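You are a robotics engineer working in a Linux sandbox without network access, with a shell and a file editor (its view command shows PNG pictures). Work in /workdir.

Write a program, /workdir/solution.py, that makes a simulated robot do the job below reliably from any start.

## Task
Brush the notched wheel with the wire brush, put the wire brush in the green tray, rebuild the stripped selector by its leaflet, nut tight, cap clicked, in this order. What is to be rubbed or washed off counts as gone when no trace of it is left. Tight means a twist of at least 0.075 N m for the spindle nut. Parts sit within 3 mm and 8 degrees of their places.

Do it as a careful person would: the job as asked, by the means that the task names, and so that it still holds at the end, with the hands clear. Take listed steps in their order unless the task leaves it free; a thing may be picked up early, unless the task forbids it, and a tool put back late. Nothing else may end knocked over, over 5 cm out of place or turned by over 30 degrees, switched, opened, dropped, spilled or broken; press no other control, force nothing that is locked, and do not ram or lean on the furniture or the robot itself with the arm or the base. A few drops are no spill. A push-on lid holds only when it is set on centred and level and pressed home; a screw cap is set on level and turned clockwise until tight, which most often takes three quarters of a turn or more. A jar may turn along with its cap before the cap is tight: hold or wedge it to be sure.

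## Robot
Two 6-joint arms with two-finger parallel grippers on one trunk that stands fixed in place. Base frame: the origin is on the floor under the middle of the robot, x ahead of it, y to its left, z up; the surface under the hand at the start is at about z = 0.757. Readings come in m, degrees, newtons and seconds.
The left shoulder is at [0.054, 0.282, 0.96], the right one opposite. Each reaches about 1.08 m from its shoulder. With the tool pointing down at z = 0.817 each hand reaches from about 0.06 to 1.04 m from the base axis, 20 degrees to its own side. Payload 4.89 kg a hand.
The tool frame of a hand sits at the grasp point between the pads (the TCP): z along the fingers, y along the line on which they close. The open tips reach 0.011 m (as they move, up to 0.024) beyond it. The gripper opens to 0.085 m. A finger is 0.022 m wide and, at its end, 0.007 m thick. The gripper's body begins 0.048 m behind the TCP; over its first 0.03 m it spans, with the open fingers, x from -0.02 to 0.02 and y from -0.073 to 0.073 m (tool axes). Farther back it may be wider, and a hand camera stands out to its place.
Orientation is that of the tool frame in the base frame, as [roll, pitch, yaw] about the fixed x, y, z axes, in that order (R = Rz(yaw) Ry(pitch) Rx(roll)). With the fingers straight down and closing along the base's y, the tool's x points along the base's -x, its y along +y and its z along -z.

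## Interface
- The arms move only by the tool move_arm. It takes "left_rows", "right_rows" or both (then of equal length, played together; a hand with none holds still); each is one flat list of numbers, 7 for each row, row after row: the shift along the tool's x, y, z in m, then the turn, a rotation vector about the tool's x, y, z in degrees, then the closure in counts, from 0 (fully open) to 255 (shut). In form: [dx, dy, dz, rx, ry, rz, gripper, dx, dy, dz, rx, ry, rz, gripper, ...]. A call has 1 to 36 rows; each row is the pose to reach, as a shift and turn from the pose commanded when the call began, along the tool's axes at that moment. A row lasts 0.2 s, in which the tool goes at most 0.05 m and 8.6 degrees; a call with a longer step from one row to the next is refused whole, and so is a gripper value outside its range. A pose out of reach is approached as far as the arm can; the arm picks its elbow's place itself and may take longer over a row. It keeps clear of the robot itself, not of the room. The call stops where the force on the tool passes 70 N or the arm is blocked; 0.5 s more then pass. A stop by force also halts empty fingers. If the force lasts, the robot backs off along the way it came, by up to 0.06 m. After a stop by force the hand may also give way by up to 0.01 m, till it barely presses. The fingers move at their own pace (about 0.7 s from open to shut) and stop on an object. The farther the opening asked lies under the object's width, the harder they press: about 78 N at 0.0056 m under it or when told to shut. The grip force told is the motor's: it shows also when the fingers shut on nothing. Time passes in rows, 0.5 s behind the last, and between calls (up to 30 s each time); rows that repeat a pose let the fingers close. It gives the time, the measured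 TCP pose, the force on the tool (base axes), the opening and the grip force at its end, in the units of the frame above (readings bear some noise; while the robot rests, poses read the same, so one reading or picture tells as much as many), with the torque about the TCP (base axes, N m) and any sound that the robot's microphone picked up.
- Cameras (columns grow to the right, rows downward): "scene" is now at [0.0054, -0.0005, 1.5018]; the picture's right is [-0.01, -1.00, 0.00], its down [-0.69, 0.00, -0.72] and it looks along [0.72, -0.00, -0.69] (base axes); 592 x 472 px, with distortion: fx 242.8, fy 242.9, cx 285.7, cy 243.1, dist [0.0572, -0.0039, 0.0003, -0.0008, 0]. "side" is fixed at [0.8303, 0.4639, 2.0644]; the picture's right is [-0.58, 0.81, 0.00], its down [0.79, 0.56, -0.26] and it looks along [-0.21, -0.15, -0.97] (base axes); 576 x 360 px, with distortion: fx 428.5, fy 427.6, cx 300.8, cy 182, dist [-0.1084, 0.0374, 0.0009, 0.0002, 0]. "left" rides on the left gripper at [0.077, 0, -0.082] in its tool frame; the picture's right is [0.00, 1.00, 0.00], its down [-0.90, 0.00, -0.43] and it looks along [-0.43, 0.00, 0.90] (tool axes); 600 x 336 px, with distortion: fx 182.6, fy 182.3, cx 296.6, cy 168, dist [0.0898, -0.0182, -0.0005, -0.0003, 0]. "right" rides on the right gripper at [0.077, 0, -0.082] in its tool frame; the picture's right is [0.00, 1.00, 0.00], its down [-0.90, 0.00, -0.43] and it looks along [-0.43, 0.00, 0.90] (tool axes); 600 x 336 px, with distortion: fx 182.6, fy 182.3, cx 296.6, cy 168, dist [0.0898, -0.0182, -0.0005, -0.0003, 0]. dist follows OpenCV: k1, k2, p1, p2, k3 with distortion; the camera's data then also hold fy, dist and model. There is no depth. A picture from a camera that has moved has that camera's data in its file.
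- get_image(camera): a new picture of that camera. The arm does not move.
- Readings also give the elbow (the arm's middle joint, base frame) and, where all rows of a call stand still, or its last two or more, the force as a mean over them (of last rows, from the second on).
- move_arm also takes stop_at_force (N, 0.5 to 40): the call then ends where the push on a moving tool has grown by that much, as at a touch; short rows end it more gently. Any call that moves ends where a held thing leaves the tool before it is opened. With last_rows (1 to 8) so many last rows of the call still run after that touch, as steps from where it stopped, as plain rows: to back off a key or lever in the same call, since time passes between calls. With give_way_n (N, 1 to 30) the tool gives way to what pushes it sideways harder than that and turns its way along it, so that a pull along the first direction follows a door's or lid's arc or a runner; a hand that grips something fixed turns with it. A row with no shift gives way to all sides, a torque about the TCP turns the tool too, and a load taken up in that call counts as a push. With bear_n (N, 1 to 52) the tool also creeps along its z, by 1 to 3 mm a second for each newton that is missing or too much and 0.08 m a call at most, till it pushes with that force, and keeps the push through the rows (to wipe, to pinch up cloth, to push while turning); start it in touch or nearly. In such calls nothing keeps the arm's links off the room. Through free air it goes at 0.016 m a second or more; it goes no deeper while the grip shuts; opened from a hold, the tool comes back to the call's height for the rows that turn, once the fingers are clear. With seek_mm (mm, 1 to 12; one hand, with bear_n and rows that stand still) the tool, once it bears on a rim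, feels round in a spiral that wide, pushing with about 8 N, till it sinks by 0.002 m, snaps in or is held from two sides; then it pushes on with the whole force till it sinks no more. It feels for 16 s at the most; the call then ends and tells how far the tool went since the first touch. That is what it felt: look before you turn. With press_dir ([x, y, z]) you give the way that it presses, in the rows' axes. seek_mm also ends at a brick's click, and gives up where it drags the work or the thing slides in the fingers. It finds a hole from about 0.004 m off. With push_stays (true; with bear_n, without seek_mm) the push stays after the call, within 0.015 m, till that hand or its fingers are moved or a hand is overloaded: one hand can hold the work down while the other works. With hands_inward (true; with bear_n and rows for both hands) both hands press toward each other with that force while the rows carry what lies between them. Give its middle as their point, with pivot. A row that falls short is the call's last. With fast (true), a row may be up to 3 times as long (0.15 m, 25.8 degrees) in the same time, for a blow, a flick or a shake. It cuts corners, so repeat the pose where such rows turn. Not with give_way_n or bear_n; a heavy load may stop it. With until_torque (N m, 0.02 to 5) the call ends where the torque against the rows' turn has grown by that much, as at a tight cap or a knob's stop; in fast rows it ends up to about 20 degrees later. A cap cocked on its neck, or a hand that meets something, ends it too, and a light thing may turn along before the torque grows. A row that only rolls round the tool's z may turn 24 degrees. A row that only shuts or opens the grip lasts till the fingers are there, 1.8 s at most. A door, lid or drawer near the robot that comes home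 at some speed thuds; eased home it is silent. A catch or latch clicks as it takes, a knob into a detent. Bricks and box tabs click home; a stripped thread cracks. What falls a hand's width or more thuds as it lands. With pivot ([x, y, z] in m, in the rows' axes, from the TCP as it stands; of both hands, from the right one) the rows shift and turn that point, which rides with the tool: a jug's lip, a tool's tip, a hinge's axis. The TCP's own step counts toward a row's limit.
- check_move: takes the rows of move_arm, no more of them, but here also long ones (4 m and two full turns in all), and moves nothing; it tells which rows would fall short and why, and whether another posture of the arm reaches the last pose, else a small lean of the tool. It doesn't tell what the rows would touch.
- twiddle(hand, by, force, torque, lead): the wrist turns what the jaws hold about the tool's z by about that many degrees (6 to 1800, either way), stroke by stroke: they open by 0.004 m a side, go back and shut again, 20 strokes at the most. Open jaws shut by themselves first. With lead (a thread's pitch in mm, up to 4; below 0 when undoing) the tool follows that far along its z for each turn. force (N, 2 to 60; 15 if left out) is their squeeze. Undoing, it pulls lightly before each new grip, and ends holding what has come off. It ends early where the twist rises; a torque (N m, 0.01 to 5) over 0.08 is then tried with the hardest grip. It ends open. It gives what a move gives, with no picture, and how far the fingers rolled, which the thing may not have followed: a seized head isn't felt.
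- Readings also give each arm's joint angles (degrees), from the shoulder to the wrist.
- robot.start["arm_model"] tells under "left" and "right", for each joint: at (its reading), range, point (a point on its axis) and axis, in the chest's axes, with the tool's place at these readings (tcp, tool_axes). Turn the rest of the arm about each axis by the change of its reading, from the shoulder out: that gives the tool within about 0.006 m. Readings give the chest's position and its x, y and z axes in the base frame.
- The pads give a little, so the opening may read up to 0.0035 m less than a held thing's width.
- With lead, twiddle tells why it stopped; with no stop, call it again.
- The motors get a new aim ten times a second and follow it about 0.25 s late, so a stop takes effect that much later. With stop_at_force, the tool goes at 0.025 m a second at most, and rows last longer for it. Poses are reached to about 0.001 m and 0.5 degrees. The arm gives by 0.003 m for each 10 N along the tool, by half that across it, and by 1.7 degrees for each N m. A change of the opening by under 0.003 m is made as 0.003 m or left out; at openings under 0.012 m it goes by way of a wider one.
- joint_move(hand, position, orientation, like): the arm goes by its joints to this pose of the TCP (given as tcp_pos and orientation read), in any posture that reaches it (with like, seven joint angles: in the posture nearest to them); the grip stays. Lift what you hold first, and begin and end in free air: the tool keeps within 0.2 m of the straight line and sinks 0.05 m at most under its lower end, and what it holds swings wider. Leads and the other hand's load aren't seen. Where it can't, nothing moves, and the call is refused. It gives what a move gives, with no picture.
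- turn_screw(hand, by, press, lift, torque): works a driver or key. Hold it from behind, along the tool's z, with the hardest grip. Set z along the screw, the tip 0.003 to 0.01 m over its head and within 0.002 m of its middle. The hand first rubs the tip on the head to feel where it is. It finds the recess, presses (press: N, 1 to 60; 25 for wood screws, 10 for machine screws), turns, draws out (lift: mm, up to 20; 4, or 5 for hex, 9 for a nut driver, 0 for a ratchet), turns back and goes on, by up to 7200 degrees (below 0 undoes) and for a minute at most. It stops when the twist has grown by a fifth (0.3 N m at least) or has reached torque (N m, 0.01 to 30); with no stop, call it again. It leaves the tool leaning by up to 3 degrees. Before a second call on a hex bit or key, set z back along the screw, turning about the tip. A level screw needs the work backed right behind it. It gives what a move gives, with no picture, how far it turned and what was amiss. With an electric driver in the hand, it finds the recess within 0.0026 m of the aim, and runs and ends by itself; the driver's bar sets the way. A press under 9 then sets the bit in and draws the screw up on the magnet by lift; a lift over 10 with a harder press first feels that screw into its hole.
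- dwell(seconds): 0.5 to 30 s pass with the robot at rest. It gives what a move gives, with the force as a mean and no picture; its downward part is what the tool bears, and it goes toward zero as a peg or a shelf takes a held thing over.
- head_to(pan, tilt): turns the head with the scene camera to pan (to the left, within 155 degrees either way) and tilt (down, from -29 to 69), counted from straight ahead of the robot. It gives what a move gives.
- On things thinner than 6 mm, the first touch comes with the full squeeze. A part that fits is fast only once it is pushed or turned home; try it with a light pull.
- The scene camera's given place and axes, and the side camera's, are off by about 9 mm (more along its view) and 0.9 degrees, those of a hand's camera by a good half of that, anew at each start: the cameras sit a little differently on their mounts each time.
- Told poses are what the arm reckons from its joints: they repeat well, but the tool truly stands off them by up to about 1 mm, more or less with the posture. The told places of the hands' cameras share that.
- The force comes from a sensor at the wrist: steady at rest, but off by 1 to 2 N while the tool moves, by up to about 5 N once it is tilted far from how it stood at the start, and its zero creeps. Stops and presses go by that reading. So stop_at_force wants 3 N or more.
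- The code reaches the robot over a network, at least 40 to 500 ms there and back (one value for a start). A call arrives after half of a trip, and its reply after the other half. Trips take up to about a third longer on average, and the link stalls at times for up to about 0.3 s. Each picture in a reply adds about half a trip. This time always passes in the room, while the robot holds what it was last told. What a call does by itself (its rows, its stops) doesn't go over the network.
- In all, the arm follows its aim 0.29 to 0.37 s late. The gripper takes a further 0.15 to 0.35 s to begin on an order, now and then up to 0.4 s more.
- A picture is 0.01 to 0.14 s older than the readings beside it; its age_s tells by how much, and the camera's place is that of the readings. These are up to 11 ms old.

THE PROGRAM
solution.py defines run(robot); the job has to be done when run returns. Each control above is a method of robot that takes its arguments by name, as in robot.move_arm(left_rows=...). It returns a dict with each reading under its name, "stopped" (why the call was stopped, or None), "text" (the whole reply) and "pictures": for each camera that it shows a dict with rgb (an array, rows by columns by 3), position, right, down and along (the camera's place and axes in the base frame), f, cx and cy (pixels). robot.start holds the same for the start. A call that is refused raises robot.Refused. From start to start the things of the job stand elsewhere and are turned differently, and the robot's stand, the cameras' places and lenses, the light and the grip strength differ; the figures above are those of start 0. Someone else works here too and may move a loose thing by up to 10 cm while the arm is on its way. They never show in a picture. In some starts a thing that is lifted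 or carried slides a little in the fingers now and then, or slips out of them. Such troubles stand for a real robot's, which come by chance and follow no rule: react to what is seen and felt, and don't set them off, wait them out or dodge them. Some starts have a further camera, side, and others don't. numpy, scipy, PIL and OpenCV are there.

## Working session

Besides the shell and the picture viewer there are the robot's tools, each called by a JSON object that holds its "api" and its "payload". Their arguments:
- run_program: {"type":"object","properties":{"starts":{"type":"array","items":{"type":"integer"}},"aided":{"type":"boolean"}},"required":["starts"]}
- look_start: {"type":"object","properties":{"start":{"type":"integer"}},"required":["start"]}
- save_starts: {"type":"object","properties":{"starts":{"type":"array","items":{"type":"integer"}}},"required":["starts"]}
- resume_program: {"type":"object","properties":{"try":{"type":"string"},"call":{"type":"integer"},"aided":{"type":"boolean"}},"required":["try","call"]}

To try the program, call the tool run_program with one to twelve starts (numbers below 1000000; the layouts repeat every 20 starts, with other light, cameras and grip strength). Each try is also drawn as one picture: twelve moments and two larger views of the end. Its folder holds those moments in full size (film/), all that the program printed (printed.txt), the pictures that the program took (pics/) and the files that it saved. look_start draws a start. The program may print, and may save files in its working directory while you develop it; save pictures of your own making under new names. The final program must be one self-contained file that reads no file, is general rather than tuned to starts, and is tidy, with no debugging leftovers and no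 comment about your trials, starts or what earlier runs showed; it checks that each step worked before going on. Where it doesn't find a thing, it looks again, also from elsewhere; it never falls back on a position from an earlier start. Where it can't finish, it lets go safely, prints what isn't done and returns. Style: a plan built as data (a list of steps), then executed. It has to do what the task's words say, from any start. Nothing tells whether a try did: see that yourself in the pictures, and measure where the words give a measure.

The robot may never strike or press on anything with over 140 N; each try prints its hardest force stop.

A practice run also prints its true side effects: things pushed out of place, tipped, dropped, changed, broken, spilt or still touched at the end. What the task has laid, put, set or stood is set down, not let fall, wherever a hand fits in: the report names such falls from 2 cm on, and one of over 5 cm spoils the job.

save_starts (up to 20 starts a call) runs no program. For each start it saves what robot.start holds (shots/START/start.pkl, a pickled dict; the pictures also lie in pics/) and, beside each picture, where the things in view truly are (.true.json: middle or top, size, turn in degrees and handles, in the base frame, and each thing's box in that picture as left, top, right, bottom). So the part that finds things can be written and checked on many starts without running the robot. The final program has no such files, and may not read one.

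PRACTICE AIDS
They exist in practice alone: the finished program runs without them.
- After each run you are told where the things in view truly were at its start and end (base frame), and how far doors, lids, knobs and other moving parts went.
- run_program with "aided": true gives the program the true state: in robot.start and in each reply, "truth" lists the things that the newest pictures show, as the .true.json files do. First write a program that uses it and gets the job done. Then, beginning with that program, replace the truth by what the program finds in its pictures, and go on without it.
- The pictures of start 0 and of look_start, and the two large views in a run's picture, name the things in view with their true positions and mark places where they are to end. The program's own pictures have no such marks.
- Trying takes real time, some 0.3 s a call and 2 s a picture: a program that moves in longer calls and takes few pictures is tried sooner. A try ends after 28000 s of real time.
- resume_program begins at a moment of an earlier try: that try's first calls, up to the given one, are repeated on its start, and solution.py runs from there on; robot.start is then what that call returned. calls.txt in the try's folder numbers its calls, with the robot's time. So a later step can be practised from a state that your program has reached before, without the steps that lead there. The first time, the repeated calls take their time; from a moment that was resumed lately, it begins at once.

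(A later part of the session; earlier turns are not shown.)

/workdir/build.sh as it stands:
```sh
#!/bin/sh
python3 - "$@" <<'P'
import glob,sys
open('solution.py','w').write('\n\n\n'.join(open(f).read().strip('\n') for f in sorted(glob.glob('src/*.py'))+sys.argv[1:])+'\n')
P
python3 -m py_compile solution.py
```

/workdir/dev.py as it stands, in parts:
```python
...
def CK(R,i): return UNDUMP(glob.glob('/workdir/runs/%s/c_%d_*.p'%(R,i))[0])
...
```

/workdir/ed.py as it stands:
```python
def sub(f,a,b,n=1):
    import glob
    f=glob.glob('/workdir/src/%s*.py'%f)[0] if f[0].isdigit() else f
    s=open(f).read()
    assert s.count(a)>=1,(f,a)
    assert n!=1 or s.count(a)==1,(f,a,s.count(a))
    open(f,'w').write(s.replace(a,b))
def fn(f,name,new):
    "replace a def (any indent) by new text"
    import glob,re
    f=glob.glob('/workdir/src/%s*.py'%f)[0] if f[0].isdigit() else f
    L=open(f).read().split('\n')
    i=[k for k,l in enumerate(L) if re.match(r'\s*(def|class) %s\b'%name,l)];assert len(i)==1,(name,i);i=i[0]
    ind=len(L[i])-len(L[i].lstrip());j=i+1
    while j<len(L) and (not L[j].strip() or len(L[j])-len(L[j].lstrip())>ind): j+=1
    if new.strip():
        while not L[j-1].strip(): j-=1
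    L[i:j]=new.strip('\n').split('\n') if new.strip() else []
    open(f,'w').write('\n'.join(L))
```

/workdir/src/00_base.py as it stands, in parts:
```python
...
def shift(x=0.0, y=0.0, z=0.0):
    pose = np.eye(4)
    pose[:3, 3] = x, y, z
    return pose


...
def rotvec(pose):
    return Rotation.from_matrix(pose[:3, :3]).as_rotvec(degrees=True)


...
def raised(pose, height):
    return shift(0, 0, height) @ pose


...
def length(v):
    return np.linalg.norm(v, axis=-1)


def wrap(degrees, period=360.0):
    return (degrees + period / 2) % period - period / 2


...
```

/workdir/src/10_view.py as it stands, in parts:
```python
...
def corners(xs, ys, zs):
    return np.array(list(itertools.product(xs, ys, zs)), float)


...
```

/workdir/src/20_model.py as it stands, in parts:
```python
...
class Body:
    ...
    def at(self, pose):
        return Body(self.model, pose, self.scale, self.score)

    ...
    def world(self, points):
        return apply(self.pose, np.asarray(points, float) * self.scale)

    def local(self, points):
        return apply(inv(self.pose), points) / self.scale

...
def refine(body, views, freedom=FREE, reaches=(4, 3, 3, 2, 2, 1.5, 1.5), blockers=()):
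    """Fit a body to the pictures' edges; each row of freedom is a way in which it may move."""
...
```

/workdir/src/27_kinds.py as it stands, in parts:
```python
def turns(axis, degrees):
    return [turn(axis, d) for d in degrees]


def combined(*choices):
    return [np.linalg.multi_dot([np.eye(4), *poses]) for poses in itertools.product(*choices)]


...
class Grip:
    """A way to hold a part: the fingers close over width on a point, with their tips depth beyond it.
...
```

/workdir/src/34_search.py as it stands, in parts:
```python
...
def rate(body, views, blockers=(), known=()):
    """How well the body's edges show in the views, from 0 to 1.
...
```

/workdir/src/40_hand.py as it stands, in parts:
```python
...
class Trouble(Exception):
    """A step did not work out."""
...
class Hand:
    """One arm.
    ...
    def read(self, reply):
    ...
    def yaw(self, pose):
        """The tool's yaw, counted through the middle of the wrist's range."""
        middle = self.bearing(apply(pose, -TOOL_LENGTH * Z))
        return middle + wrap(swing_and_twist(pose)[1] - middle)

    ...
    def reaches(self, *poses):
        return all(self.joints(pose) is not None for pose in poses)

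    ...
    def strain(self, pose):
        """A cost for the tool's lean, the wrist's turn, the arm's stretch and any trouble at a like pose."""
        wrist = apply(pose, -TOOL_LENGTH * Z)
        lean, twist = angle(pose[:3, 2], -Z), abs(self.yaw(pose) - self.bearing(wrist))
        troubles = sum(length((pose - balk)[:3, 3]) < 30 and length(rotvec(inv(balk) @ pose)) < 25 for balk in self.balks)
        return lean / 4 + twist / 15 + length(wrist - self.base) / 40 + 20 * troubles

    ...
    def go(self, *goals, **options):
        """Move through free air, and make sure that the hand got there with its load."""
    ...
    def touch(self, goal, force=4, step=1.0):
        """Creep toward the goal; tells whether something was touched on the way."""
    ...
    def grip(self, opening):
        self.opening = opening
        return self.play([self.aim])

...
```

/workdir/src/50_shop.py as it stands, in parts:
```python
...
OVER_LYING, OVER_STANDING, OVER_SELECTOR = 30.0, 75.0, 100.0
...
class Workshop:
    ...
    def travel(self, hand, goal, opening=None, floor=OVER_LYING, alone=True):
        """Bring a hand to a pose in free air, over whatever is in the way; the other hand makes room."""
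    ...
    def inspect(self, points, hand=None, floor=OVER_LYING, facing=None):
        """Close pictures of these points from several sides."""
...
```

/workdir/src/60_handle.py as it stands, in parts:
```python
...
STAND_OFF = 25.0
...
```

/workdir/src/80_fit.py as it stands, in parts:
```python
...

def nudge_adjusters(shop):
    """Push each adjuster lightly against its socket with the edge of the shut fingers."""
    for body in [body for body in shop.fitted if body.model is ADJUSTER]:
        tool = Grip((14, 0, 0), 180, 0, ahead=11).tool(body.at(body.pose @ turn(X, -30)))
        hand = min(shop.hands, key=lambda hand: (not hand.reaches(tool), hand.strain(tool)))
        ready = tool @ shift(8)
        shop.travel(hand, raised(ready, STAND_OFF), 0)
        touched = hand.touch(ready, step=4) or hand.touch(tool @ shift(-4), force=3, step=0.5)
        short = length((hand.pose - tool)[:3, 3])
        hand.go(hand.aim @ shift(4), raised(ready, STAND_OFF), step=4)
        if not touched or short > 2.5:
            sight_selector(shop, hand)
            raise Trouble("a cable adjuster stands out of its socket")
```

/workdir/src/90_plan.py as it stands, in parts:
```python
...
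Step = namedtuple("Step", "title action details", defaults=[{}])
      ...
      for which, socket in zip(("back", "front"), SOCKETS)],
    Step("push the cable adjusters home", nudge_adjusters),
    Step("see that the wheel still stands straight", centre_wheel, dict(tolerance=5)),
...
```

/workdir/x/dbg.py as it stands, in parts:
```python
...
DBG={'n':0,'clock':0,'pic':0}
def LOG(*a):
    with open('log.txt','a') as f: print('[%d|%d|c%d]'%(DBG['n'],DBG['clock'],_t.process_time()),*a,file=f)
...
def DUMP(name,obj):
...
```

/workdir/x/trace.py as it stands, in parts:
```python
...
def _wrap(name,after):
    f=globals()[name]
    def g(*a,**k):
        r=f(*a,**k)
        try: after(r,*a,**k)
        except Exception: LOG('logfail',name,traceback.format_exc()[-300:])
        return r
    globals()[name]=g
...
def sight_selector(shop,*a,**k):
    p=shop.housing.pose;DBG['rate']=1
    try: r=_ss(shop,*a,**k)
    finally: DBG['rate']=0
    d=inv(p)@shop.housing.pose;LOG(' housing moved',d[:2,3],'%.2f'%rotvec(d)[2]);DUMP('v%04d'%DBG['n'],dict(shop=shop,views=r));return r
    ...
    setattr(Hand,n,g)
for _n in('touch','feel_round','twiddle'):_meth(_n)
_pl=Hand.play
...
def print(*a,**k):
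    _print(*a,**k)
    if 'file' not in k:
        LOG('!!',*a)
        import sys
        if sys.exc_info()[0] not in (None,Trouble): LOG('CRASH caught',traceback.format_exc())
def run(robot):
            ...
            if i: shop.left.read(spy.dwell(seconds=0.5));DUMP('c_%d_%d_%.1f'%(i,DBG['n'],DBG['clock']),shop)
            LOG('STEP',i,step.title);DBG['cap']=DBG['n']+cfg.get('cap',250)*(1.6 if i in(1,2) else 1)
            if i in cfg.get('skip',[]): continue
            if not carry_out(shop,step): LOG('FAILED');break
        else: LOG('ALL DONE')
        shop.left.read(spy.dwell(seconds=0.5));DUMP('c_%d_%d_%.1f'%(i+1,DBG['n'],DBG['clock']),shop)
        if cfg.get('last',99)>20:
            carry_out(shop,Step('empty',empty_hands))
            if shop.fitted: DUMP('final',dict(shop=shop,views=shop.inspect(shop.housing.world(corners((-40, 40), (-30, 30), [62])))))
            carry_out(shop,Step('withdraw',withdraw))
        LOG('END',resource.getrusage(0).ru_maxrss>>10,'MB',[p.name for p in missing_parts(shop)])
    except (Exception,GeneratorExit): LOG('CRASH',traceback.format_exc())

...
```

View /workdir/v/leaf.png

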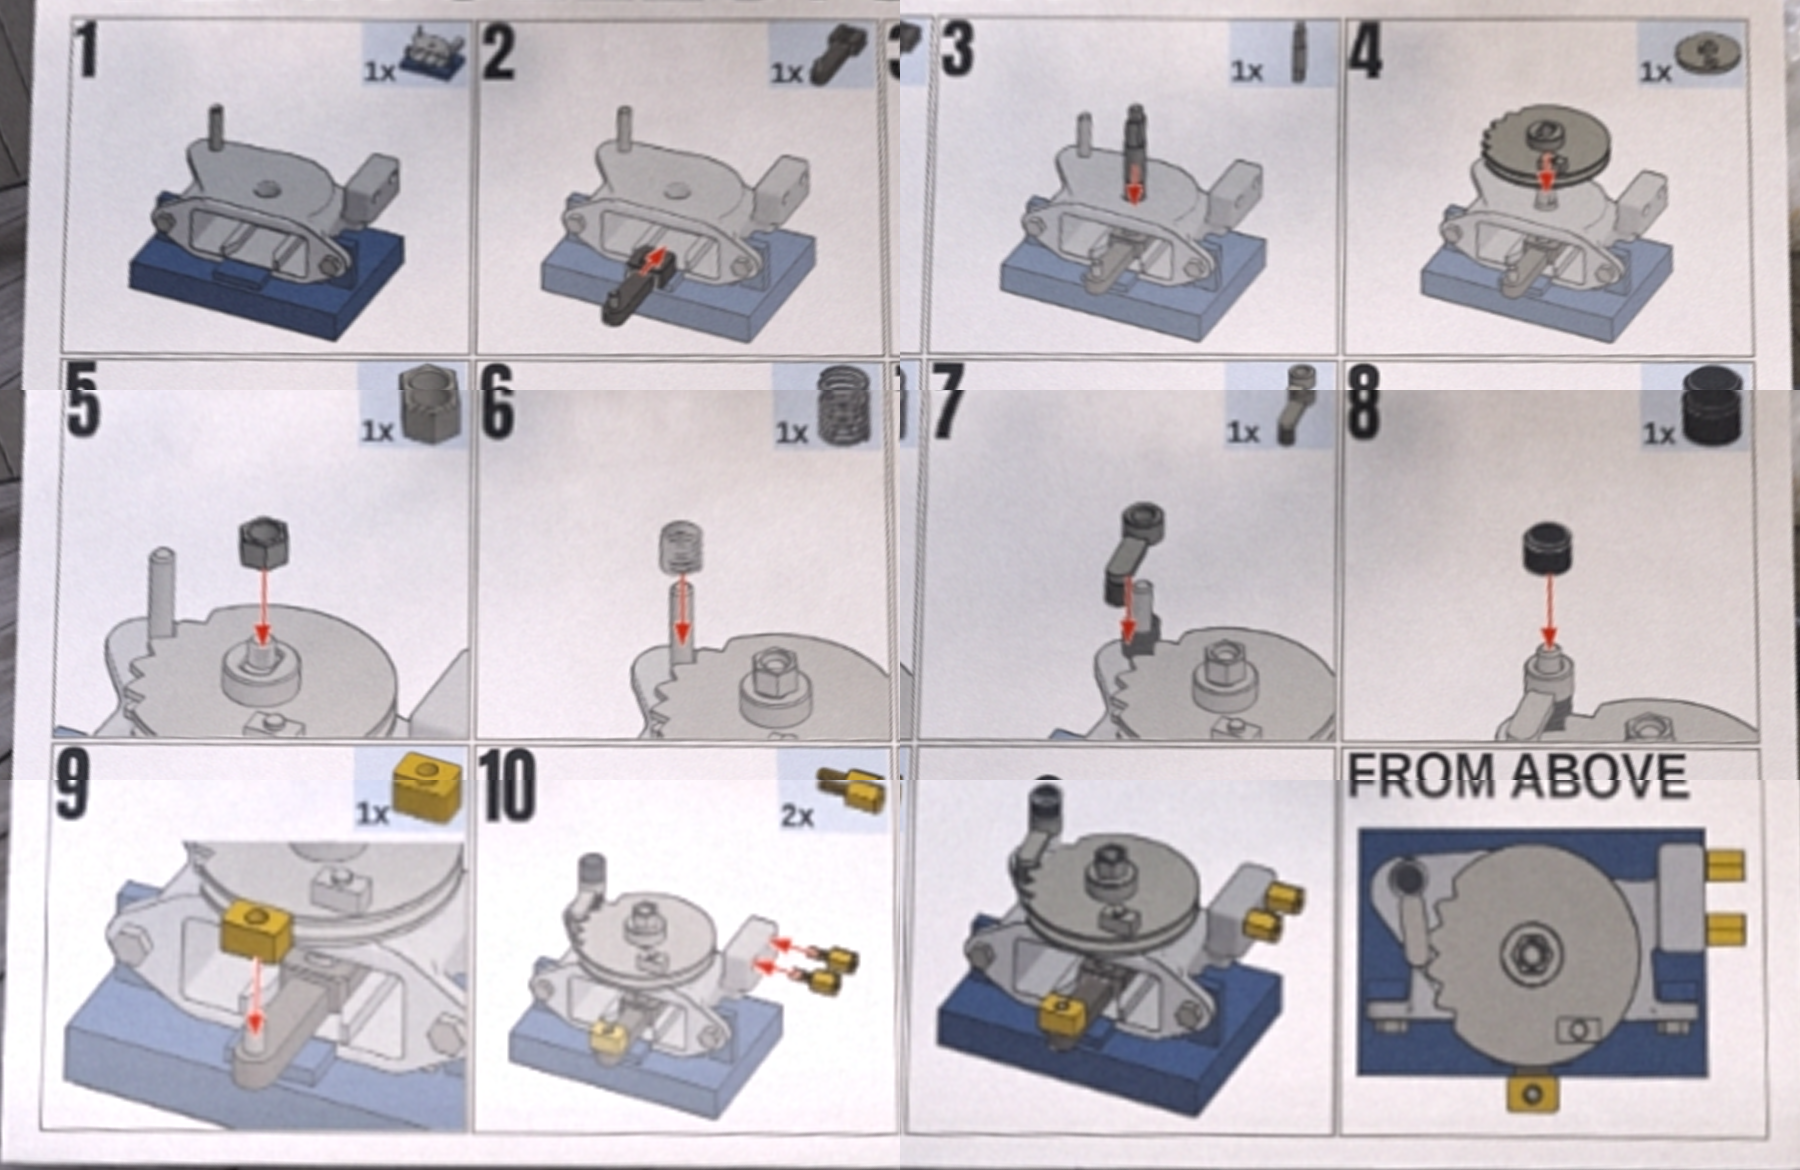

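```bash
cd /workdir && cat > /tmp/e.py <<'E'
from ed import *
fn('80','nudge_adjusters','''
def at_end_of(shop, adjuster):
    """The hand for a fitted adjuster, and the upright tool's pose with the fingers' edge at its outer end."""
    tool = Grip((14, 0, 0), 180, 0, ahead=11, roll=30).tool(adjuster)
    return min(shop.hands, key=lambda hand: (not hand.reaches(tool), hand.strain(tool))), tool


def roll_of(shop, adjuster, views):
    """How far a fitted adjuster is turned in its socket."""
    others = [other for other in shop.selector if other is not adjuster]
    fits = [refine(adjuster.at(adjuster.pose @ move), views, np.diag([2, 2, 3, 15, 15, 4, 0]), (3, 2, 2, 1.5, 1.5, 1), others)
            for move in combined(turns(X, range(-24, 25, 12)), [shift(0), shift(3)])]
    return wrap(rotvec(inv(adjuster.pose) @ max(fits, key=lambda body: rate(body, views, others)).pose)[0], 60)


def square_adjusters(shop):
    """Pinch the ends of the adjusters until their flats stand upright."""
    adjusters, opening = shop.fitted[-2:], 11 * shop.scale + 3.5
    hand, tool = at_end_of(shop, adjusters[0])
    focus = np.vstack([shop.housing.local(body.feelers) for body in adjusters])
    for _ in range(3):
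        views = sight_selector(shop, hand, hand.yaw(tool), focus, OVER_LYING)
        crooked = [body for body in shop.fitted[-2:] if abs(roll_of(shop, body, views)) > 5.5]
        if not crooked:
            return
        for body in crooked:
            pinch = at_end_of(shop, body)[1] @ shift(-4.5)
            shop.travel(hand, raised(pinch, STAND_OFF), opening)
            hand.go(raised(pinch, 12))
            if not hand.touch(pinch, force=3):
                hand.grip(opening - 5)
                hand.grip(opening)
            hand.go(raised(hand.aim, STAND_OFF), step=4)
    raise Trouble("a cable adjuster is turned in its socket")


def nudge_adjusters(shop):
    """Push each adjuster lightly against its socket with the edge of the shut fingers."""
    for body in shop.fitted[-2:]:
        hand, tool = at_end_of(shop, body)
        ready = tool @ shift(8)
        shop.travel(hand, raised(ready, STAND_OFF), 0)
        touched = hand.touch(ready, step=4) or hand.touch(tool @ shift(-4), force=3, step=0.5)
        short = length((hand.pose - tool)[:3, 3])
        hand.go(hand.aim @ shift(4), raised(ready, STAND_OFF), step=4)
        if not touched or short > 2.5:
            sight_selector(shop, hand)
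            raise Trouble("a cable adjuster stands out of its socket")
''')
sub('90',"""    Step("push the cable adjusters home""","""    Step("square the cable adjusters", square_adjusters),
    Step("push the cable adjusters home""")
open('x/trace.py','a').write('''
_wrap('roll_of',lambda r,shop,b,v:LOG(' ROLL %.1f'%r))
_tc=Hand.touch
def _tc2(h,goal,*a,**k):
    r=_tc(h,goal,*a,**k)
    if not h.load and len(DBG['shop'].fitted)==10: LOG('  nudge',r,(inv(goal)@h.pose)[:3,3],h.gap)
    return r
Hand.touch=_tc2
''')
sub('x/trace.py',"""            if shop.fitted: DUMP('final',dict(shop=shop,views=shop.inspect(shop.housing.world(corners((-40, 40), (-30, 30), [62])))))
""","""            if len(shop.fitted)==10:
                h,t=at_end_of(shop,shop.fitted[-1]);vs=sight_selector(shop,h,h.yaw(t),np.vstack([shop.housing.local(b.feelers) for b in shop.fitted[-2:]]),OVER_LYING)
                LOG('ROLLS',[round(roll_of(shop,b,vs)) for b in shop.fitted[-2:]])
""")
E
PYTHONPATH=. python3 /tmp/e.py; cat > /tmp/t.py <<'E'
exec(open('/workdir/dev.py').read())
shop=CK('038_start71',17)
b=shop.fitted[-1]
print((inv(shop.housing.pose)@at_end_of(shop,b)[1]).round(2))
E
python3 /tmp/t.py;./build.sh x/dbg.py x/trace.py; sed -i 's/feel_round/feel_round\\|ROLL/' sm; ls runs/038_start83/c_17* runs/035_start56/c_17*
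```

```text
[[ 1.   -0.   -0.   81.13]
 [-0.   -1.    0.    8.67]
 [-0.    0.   -1.   86.11]
 [ 0.    0.    0.    1.  ]]
runs/035_start56/c_17_1071_2060.1.p
runs/038_start83/c_17_1258_2487.9.p
```

{"api": "resume_program", "payload": {"try": "038_start71", "call": 894, "aided": true}}

```text
start 71: the program ran to its end; ended at 1547 s after 31 calls; force stops 0; side effects: none; picture: runs/039_start71/film.png
truly, at the start (base frame, m): wire brush middle [0.947, -0.146, 0.766], turned 80.0 degrees; notched wheel middle [0.702, -0.008, 0.773], turned -25.0 degrees; green tray top [0.757, -0.387, 0.756], turned -70.0 degrees; shift arm middle [0.618, 0.164, 0.769], turned 39.0 degrees; selector spindle middle [0.771, -0.062, 0.791], turned -85.0 degrees; lever spring middle [0.752, 0.252, 0.767], turned -100.0 degrees; detent lever middle [0.664, 0.101, 0.766], turned 43.0 degrees; brass shoe middle [0.678, 0.057, 0.765], turned 56.0 degrees; cable adjuster middle [0.67, -0.065, 0.766], turned 5.0 degrees; cable adjuster middle [0.675, -0.125, 0.766], turned 5.0 degrees; spindle nut middle [0.657, 0.272, 0.765], turned 162.0 degrees; black pivot cap middle [0.728, 0.395, 0.765], turned -144.0 degrees; selector housing middle [0.747, 0.131, 0.802], turned -85.0 degrees; green tray middle [0.757, -0.387, 0.759], turned -70.0 degrees; selector parts board middle [0.706, 0.118, 0.765], turned -85.0 degrees; piston middle [0.674, -0.597, 0.783], turned -55.0 degrees
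truly, at the end (base frame, m): wire brush middle [0.757, -0.391, 0.77], turned -69.0 degrees; notched wheel middle [0.746, 0.13, 0.829], turned -85.0 degrees; green tray top [0.757, -0.387, 0.756], turned -70.0 degrees; shift arm middle [0.726, 0.129, 0.792], turned -85.0 degrees; selector spindle middle [0.746, 0.131, 0.814], turned -86.0 degrees; lever spring middle [0.767, 0.173, 0.824], turned -45.0 degrees; detent lever middle [0.756, 0.172, 0.829], turned -84.0 degrees; brass shoe middle [0.702, 0.127, 0.797], turned 91.0 degrees; cable adjuster middle [0.78, 0.076, 0.825], turned 3.0 degrees; cable adjuster middle [0.759, 0.074, 0.825], turned 4.0 degrees; spindle nut middle [0.746, 0.13, 0.841], turned 129.0 degrees; black pivot cap middle [0.767, 0.173, 0.843], turned -156.0 degrees; piston middle [0.674, -0.597, 0.783], turned -55.0 degrees
truly, parts that move: roller lever turns from 0 (shut) to 18 (open) degrees: 0.1 at the start, 0.1 to 0.1 on the way, 0.1 at the end; selector wheel turns from -36 (shut) to 36 (open) degrees: 0 at the start, 0 to 0 on the way, 0 at the end
```

```bash
cd /workdir && ./lg 039_start71 894 | head -80; cat cfg.json; ls runs | tail
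```

```text
895 resumed /workdir/runs/038_start71/c_18_895_1493.6.p
896 STEP 18 push the cable adjusters home
899 nudge False [-0.06 -0.13 0.72] 0.0
900 nudge True [4.19 0.09 -0.68] 0.0
903 nudge False [-0.34 -0.18 -0.28] 0.0
904 nudge True [4.37 -0.63 -0.38] 0.0
906 STEP 19 see that the wheel still stands straight
907 STEP 20 see that the wire brush is still in the green tray
915 confirm brush L1.70 [520. -34.4 7.4] y16 t0
915 ALL DONE
924 ROLL -12.0
924 ROLL -17.0
924 ROLLS [-12, -17]
926 END 221 MB []
{"cap":300,"from":"038_*"}
037_start65
037_start66
037_start67
038_start69
038_start70
038_start71
038_start72
038_start73
038_start83
039_start71
```

```bash
cd /workdir && cat src/80_fit.py
```

```text
# ---------------------------------------------------------------- fitting

SELECTOR_TOP = corners((-40, 40), (-30, 30), [62])
THREAD_LEAD, TIGHT, BACKLASH = 1.25, 0.14, 4.5


def check_hold(hand):
    """See that the load has not slid between the pads, and allow for a slight shift."""
    view, held = hand.look(), hand.held
    seen = refine(held, [view], in_plane(hand.pose))
    slide = (seen.middle - held.middle) @ hand.pose[:3, 0]
    if abs(slide) > 2.2 + held.model.radius / 30 or rate(seen, [view]) < 0.11:
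        raise Trouble(f"the {held.model.name} has slid in the fingers")
    hand.load = held.at(shift(slide / 2) @ hand.load.pose)


def sight_selector(shop, hand, facing=None, focus=SELECTOR_TOP, floor=OVER_SELECTOR):
    """Measure the housing's place anew, and how far the wheel and the shift arm are turned on it."""
    for _ in range(3):
        views = shop.inspect(shop.housing.world(focus), hand, floor, facing)
        housing = refine(shop.housing, views, np.diag([5, 5, 0, 0, 0, 3, 0]), (6, 4, 3, 2, 2, 1.5), shop.fitted)
        shop.housing.score = rate(housing, views, shop.fitted)
        if shop.housing.score > 0.2:
            break
        views = shop.sweep(shop.housing.frame(0, 0, 60), NEAR_VIEWS[::2], hand, OVER_SELECTOR)
        area = level_grid(shop.housing.pose, (-115, 115), (-115, 115), 0, 6).reshape(-1, 3)
        for body in search([HOUSING], shop.scale, area, views, Relief(shop.bench, [shop.board]))[:1]:
            shop.move_selector(shift(*body.pose[:3, 3]) @ turn(Z, heading(body.pose[:3, 0])))
    else:
        raise Trouble("the housing is not to be found")
    shop.move_selector(housing.pose)
    for body in shop.fitted:
        if body.model in (ARM, WHEEL):
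            others = [other for other in shop.selector if other is not body]
            pivoting = np.r_[np.radians(np.cross(Z, body.middle - body.pose[:3, 3])), Z, 0][None] * 5
            guesses = [body.at(body.pose @ turn(Z, a - twist(shop, body))) for a in (-12, -6, 0, 6, 12)]
            guesses = [refine(guess, views, pivoting, (3, 2, 1.5), others) for guess in guesses]
            best = max(guesses, key=lambda guess: rate(guess, views, others))
            if rate(best, views, others) * sum(len(best.edges(view, others)[0]) for view in views) > 40:
                body.pose = best.pose
    return views


def twist(shop, body):
    """How far a body is turned against the housing."""
    return heading((inv(shop.housing.pose) @ body.pose)[:3, 0])


def sits(shop, body, views):
    """Whether the views show a fitted body in its place."""
    others = [other for other in shop.selector if other is not body]
    for spin in spins(15, 60) if body.model is NUT else UPRIGHT:
        seen = refine(body.at(body.pose @ spin), views, np.diag([2, 2, 3, 4, 4, 4, 0]), (3, 2, 2, 1.5), others)
        seen.score = rate(seen, views, others, others) * colour_share(seen, views)
        if seen.likeness > 0.55 and length(seen.middle - body.middle) < 2.8:
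            return True
    return False


def is_seen_seated(shop, hand):
    """Whether the part fitted last shows in its place, from one side or another."""
    body = shop.fitted[-1]
    focus, bearing = shop.housing.local(body.feelers), hand.bearing(body.middle)
    looks = (sight_selector(shop, hand, bearing + side, focus, OVER_LYING) for side in (0, 120, -120))
    return any(sits(shop, shop.fitted[-1], views) for views in looks)


def push_home(hand, seat, way, stroke):
    """Push the load along a direction to its seat, from stroke before it.

    If it catches on a rim, feel round; as that would shift the housing when pushing sideways, try again beside then.
    """
    def rest_of_way():
        return (seat - hand.held.pose)[:3, 3] @ way

    def start(aside):
        return hand.holding(shift(*aside - way * stroke) @ seat)

    def creep():
        """Push lightly for as long as the load gets on; tells whether it met anything."""
        before, touched = np.inf, True
        while touched and 1.5 < rest_of_way() < before - 0.5:
            before = rest_of_way()
            touched = hand.touch(shift(*way * (before + 5)) @ hand.aim, force=4 if downward else 3.5)
        return touched

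    downward, across = way[2] < -0.5, np.cross(way, Z)
    for aside in 0.7 * np.array([0 * Z] * 2 if downward else [0 * Z, across, -across, -Z, Z]):
        hand.go(start(aside), step=6)
        check_hold(hand)
        hand.go(start(aside))
        for width in (0, 3, 4) if downward else (0,):
            if width:
                hand.feel_round(width)
            if not creep() and downward:
                break
            if rest_of_way() < 2 + width / 3:
                return
    hand.go(start(aside), step=6)
    raise Trouble(f"the {hand.load.model.name} does not go home")


def put_on(shop, hand, seat, stroke):
    shop.travel(hand, hand.holding(raised(seat, stroke)))
    push_home(hand, seat, -Z, stroke)


def slide_in_arm(shop, hand, seat, stroke):
    """Feel for the floor of the housing's window, and slide the arm along it to the stop."""
    mouth = seat @ shift(0, -stroke)
    shop.travel(hand, hand.holding(mouth @ shift(0, -3, 6)))
    hand.go(hand.holding(raised(mouth, 4)))
    if not hand.touch(hand.holding(raised(mouth, -6)), force=3):
        raise Trouble("the shift arm found no floor")
    floor = (inv(seat) @ hand.held.pose)[2, 3]
    push_home(hand, raised(seat, floor + 1.5), seat[:3, 1], stroke)
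    hand.touch(raised(hand.aim, -4), force=3)


def screw_on_nut(shop, hand, seat, stroke):
    """Run the nut down, then tighten it while bearing on it, so that the housing does not turn along."""
    shop.travel(hand, hand.holding(raised(seat, stroke)))
    check_hold(hand)
    hand.go(hand.holding(raised(seat, stroke)))
    hand.touch(hand.holding(seat))
    rolled = 0
    for _ in range(4):
        reply = hand.twiddle(by=720, force=15, torque=0.05, lead=THREAD_LEAD)
        rolled += float(reply["fingers rolled"])
        if reply["stopped"]:
            break
    if rolled > 3.5 * 360:
        hand.grip(0)
        hand.check_load()
        reply = hand.play([hand.aim @ turn(Z, a) for a in np.linspace(0, 50, 36)], bear_n=12, until_torque=TIGHT)
        if "torque" in (reply["stopped"] or ""):
            return hand.go(hand.aim @ turn(Z, -6), spin=2)
    for _ in range(5):
        if hand.twiddle(by=-720, force=15, lead=-THREAD_LEAD)["stopped"]:
            break
    hand.grip(0)
    raise Trouble("the nut does not run down its thread")


def put_on_lever(shop, hand, seat, stroke):
    """Lower the lever with its roller clear of the wheel, and swing it into the notch, just over the teeth."""
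    put_on(shop, hand, seat @ turn(Z, -9), stroke)
    lifted = raised(hand.held.pose, 2.5)
    hand.go(hand.holding(lifted))
    hand.go(hand.holding(lifted @ turn(Z, 8)), spin=2)
    hand.move(hand.holding(lifted @ turn(Z, 14)), spin=0.5, until_torque=0.06)
    hand.touch(raised(hand.aim, -2), force=3)


def put_on_shoe(shop, hand, seat, stroke):
    """Put the shoe on the pin, and bring the shift arm to the middle with it."""
    arm = shop.mounted(ARM)
    on_pin = arm.frame(*PIN, 9)
    put_on(shop, hand, on_pin, stroke)
    hand.touch(shift(*(seat - on_pin)[:2, 3]) @ hand.aim)
    arm.pose = arm.pose @ turn(Z, -twist(shop, arm))


def plug_in(shop, hand, seat, stroke):
    """Slide an adjuster into its socket, and feel that the socket bears it."""
    shop.travel(hand, hand.holding(seat @ shift(stroke + 2)))
    if hand.gap < 12.7 * shop.scale - 0.6:
        raise Trouble("the cable adjuster has rolled in the fingers")
    push_home(hand, seat, -seat[:3, 0], stroke)
    if not hand.touch(raised(hand.aim, -4), force=3, step=0.5):
        hand.go(hand.holding(seat @ shift(stroke + 2)), step=6)
        raise Trouble("the cable adjuster missed its socket")


def bring_to_seat(shop, part, seat, grips, method, stroke):
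    """Fetch a part and leave it at its seat by the method, which starts stroke before it.

    Tells whether it was held to the end, and so was felt to go home.
    """
    body, hold = make_ready(shop, part, grips, shop.hands, shop.housing.pose @ seat)
    hand = hold.hand
    facing = hand.yaw(hold.tool_at(shop.housing.pose @ seat))
    sight_selector(shop, hand, facing)
    pick(shop, body, hold)
    above = hand.within_reach(hand.holding(shop.housing.pose @ raised(seat, OVER_SELECTOR + 15 - seat[2, 3])))
    if not is_still_there(shop.housing, shop.look_from(hand, above, OVER_LYING), shop.fitted):
        sight_selector(shop, hand, facing)
    try:
        method(shop, hand, shop.housing.pose @ seat, stroke * shop.scale)
    except Trouble:
        if not hand.lost_load or part is NUT:
            raise
    held = not hand.lost_load
    shop.fitted.append(body.at(shop.housing.pose @ seat))
    let_go(hand)
    return held


def fit(shop, part, seat, **how):
    """Bring a part to its seat (in the housing's frame), unless it is there already, and see that it sits."""
    seat = scaled(seat, shop.scale)
    is_there = any(body.model is part and length((body.pose - shop.housing.pose @ seat)[:3, 3]) < 1 for body in shop.fitted)
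    felt_home = is_there or bring_to_seat(shop, part, seat, **how)
    if not is_seen_seated(shop, min(shop.hands, key=lambda hand: length(hand.aim[:3, 3] - shop.housing.middle))):
        body = shop.fitted.pop()
        if not felt_home:
            shop.loose.append(body)
        if not felt_home or locate(shop, part):
            raise Trouble(f"the {part.name} does not sit in its place")
        # It was felt to go home, and it lies nowhere else.
        shop.fitted.append(body)


def centre_wheel(shop, tolerance):
    """Turn the wheel by its hub until it and the spindle, which has some play in it, stand straight."""
    for _ in range(3):
        wheel = shop.mounted(WHEEL)
        if abs(twist(shop, wheel)) < tolerance:
            return
        holds = ways_to_hold(wheel, WHEEL.carries, shop.hands, shop.relief(without=wheel))
        if not holds:
            break
        hand, tool = holds[0].hand, holds[0].tool
        shop.travel(hand, raised(tool, STAND_OFF), holds[0].opening)
        if not hand.touch(tool, force=6, step=4):
            hand.grip(holds[0].grip.width * shop.scale - 1.5)
            for beyond in (BACKLASH, 0):
                hand.go(tool @ turn(Z, twist(shop, wheel) + np.sign(twist(shop, wheel)) * beyond), spin=2)
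            hand.grip(holds[0].opening)
        hand.go(raised(tool, STAND_OFF), step=6)
        sight_selector(shop, hand)
    raise Trouble("the wheel does not stand straight")


def click_cap(shop):
    """Press on the cap with shut fingers, unless it has clicked already."""
    if any(hand.heard_snap for hand in shop.hands):
        return
    hand = shop.nearer_hand(shop.mounted(CAP).middle)
    sight_selector(shop, hand)
    top = shop.mounted(CAP).world((0, 0, 10))
    tool = pointing(top + tip_reach(0) * Z, hand.bearing(top))
    shop.travel(hand, raised(tool, STAND_OFF), 0)
    hand.go(raised(tool, 8), step=6)
    if hand.touch(raised(tool, -4)):
        hand.press_until_snap(55)
    hand.go(raised(tool, STAND_OFF), step=6)
    if not hand.heard_snap:
        raise Trouble("the cap did not click")


def at_end_of(shop, adjuster):
    """The hand for a fitted adjuster, and the upright tool's pose with the fingers' edge at its outer end."""
    tool = Grip((14, 0, 0), 180, 0, ahead=11, roll=30).tool(adjuster)
    return min(shop.hands, key=lambda hand: (not hand.reaches(tool), hand.strain(tool))), tool


def roll_of(shop, adjuster, views):
    """How far a fitted adjuster is turned in its socket."""
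    others = [other for other in shop.selector if other is not adjuster]
    fits = [refine(adjuster.at(adjuster.pose @ move), views, np.diag([2, 2, 3, 15, 15, 4, 0]), (3, 2, 2, 1.5, 1.5, 1), others)
            for move in combined(turns(X, range(-24, 25, 12)), [shift(0), shift(3)])]
    return wrap(rotvec(inv(adjuster.pose) @ max(fits, key=lambda body: rate(body, views, others)).pose)[0], 60)


def square_adjusters(shop):
    """Pinch the ends of the adjusters until their flats stand upright."""
    adjusters, opening = shop.fitted[-2:], 11 * shop.scale + 3.5
    hand, tool = at_end_of(shop, adjusters[0])
    focus = np.vstack([shop.housing.local(body.feelers) for body in adjusters])
    for _ in range(3):
        views = sight_selector(shop, hand, hand.yaw(tool), focus, OVER_LYING)
        crooked = [body for body in shop.fitted[-2:] if abs(roll_of(shop, body, views)) > 5.5]
        if not crooked:
            return
        for body in crooked:
            pinch = at_end_of(shop, body)[1] @ shift(-4.5)
            shop.travel(hand, raised(pinch, STAND_OFF), opening)
            hand.go(raised(pinch, 12))
            if not hand.touch(pinch, force=3):
                hand.grip(opening - 5)
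                hand.grip(opening)
            hand.go(raised(hand.aim, STAND_OFF), step=4)
    raise Trouble("a cable adjuster is turned in its socket")


def nudge_adjusters(shop):
    """Push each adjuster lightly against its socket with the edge of the shut fingers."""
    for body in shop.fitted[-2:]:
        hand, tool = at_end_of(shop, body)
        ready = tool @ shift(8)
        shop.travel(hand, raised(ready, STAND_OFF), 0)
        touched = hand.touch(ready, step=4) or hand.touch(tool @ shift(-4), force=3, step=0.5)
        short = length((hand.pose - tool)[:3, 3])
        hand.go(hand.aim @ shift(4), raised(ready, STAND_OFF), step=4)
        if not touched or short > 2.5:
            sight_selector(shop, hand)
            raise Trouble("a cable adjuster stands out of its socket")
```

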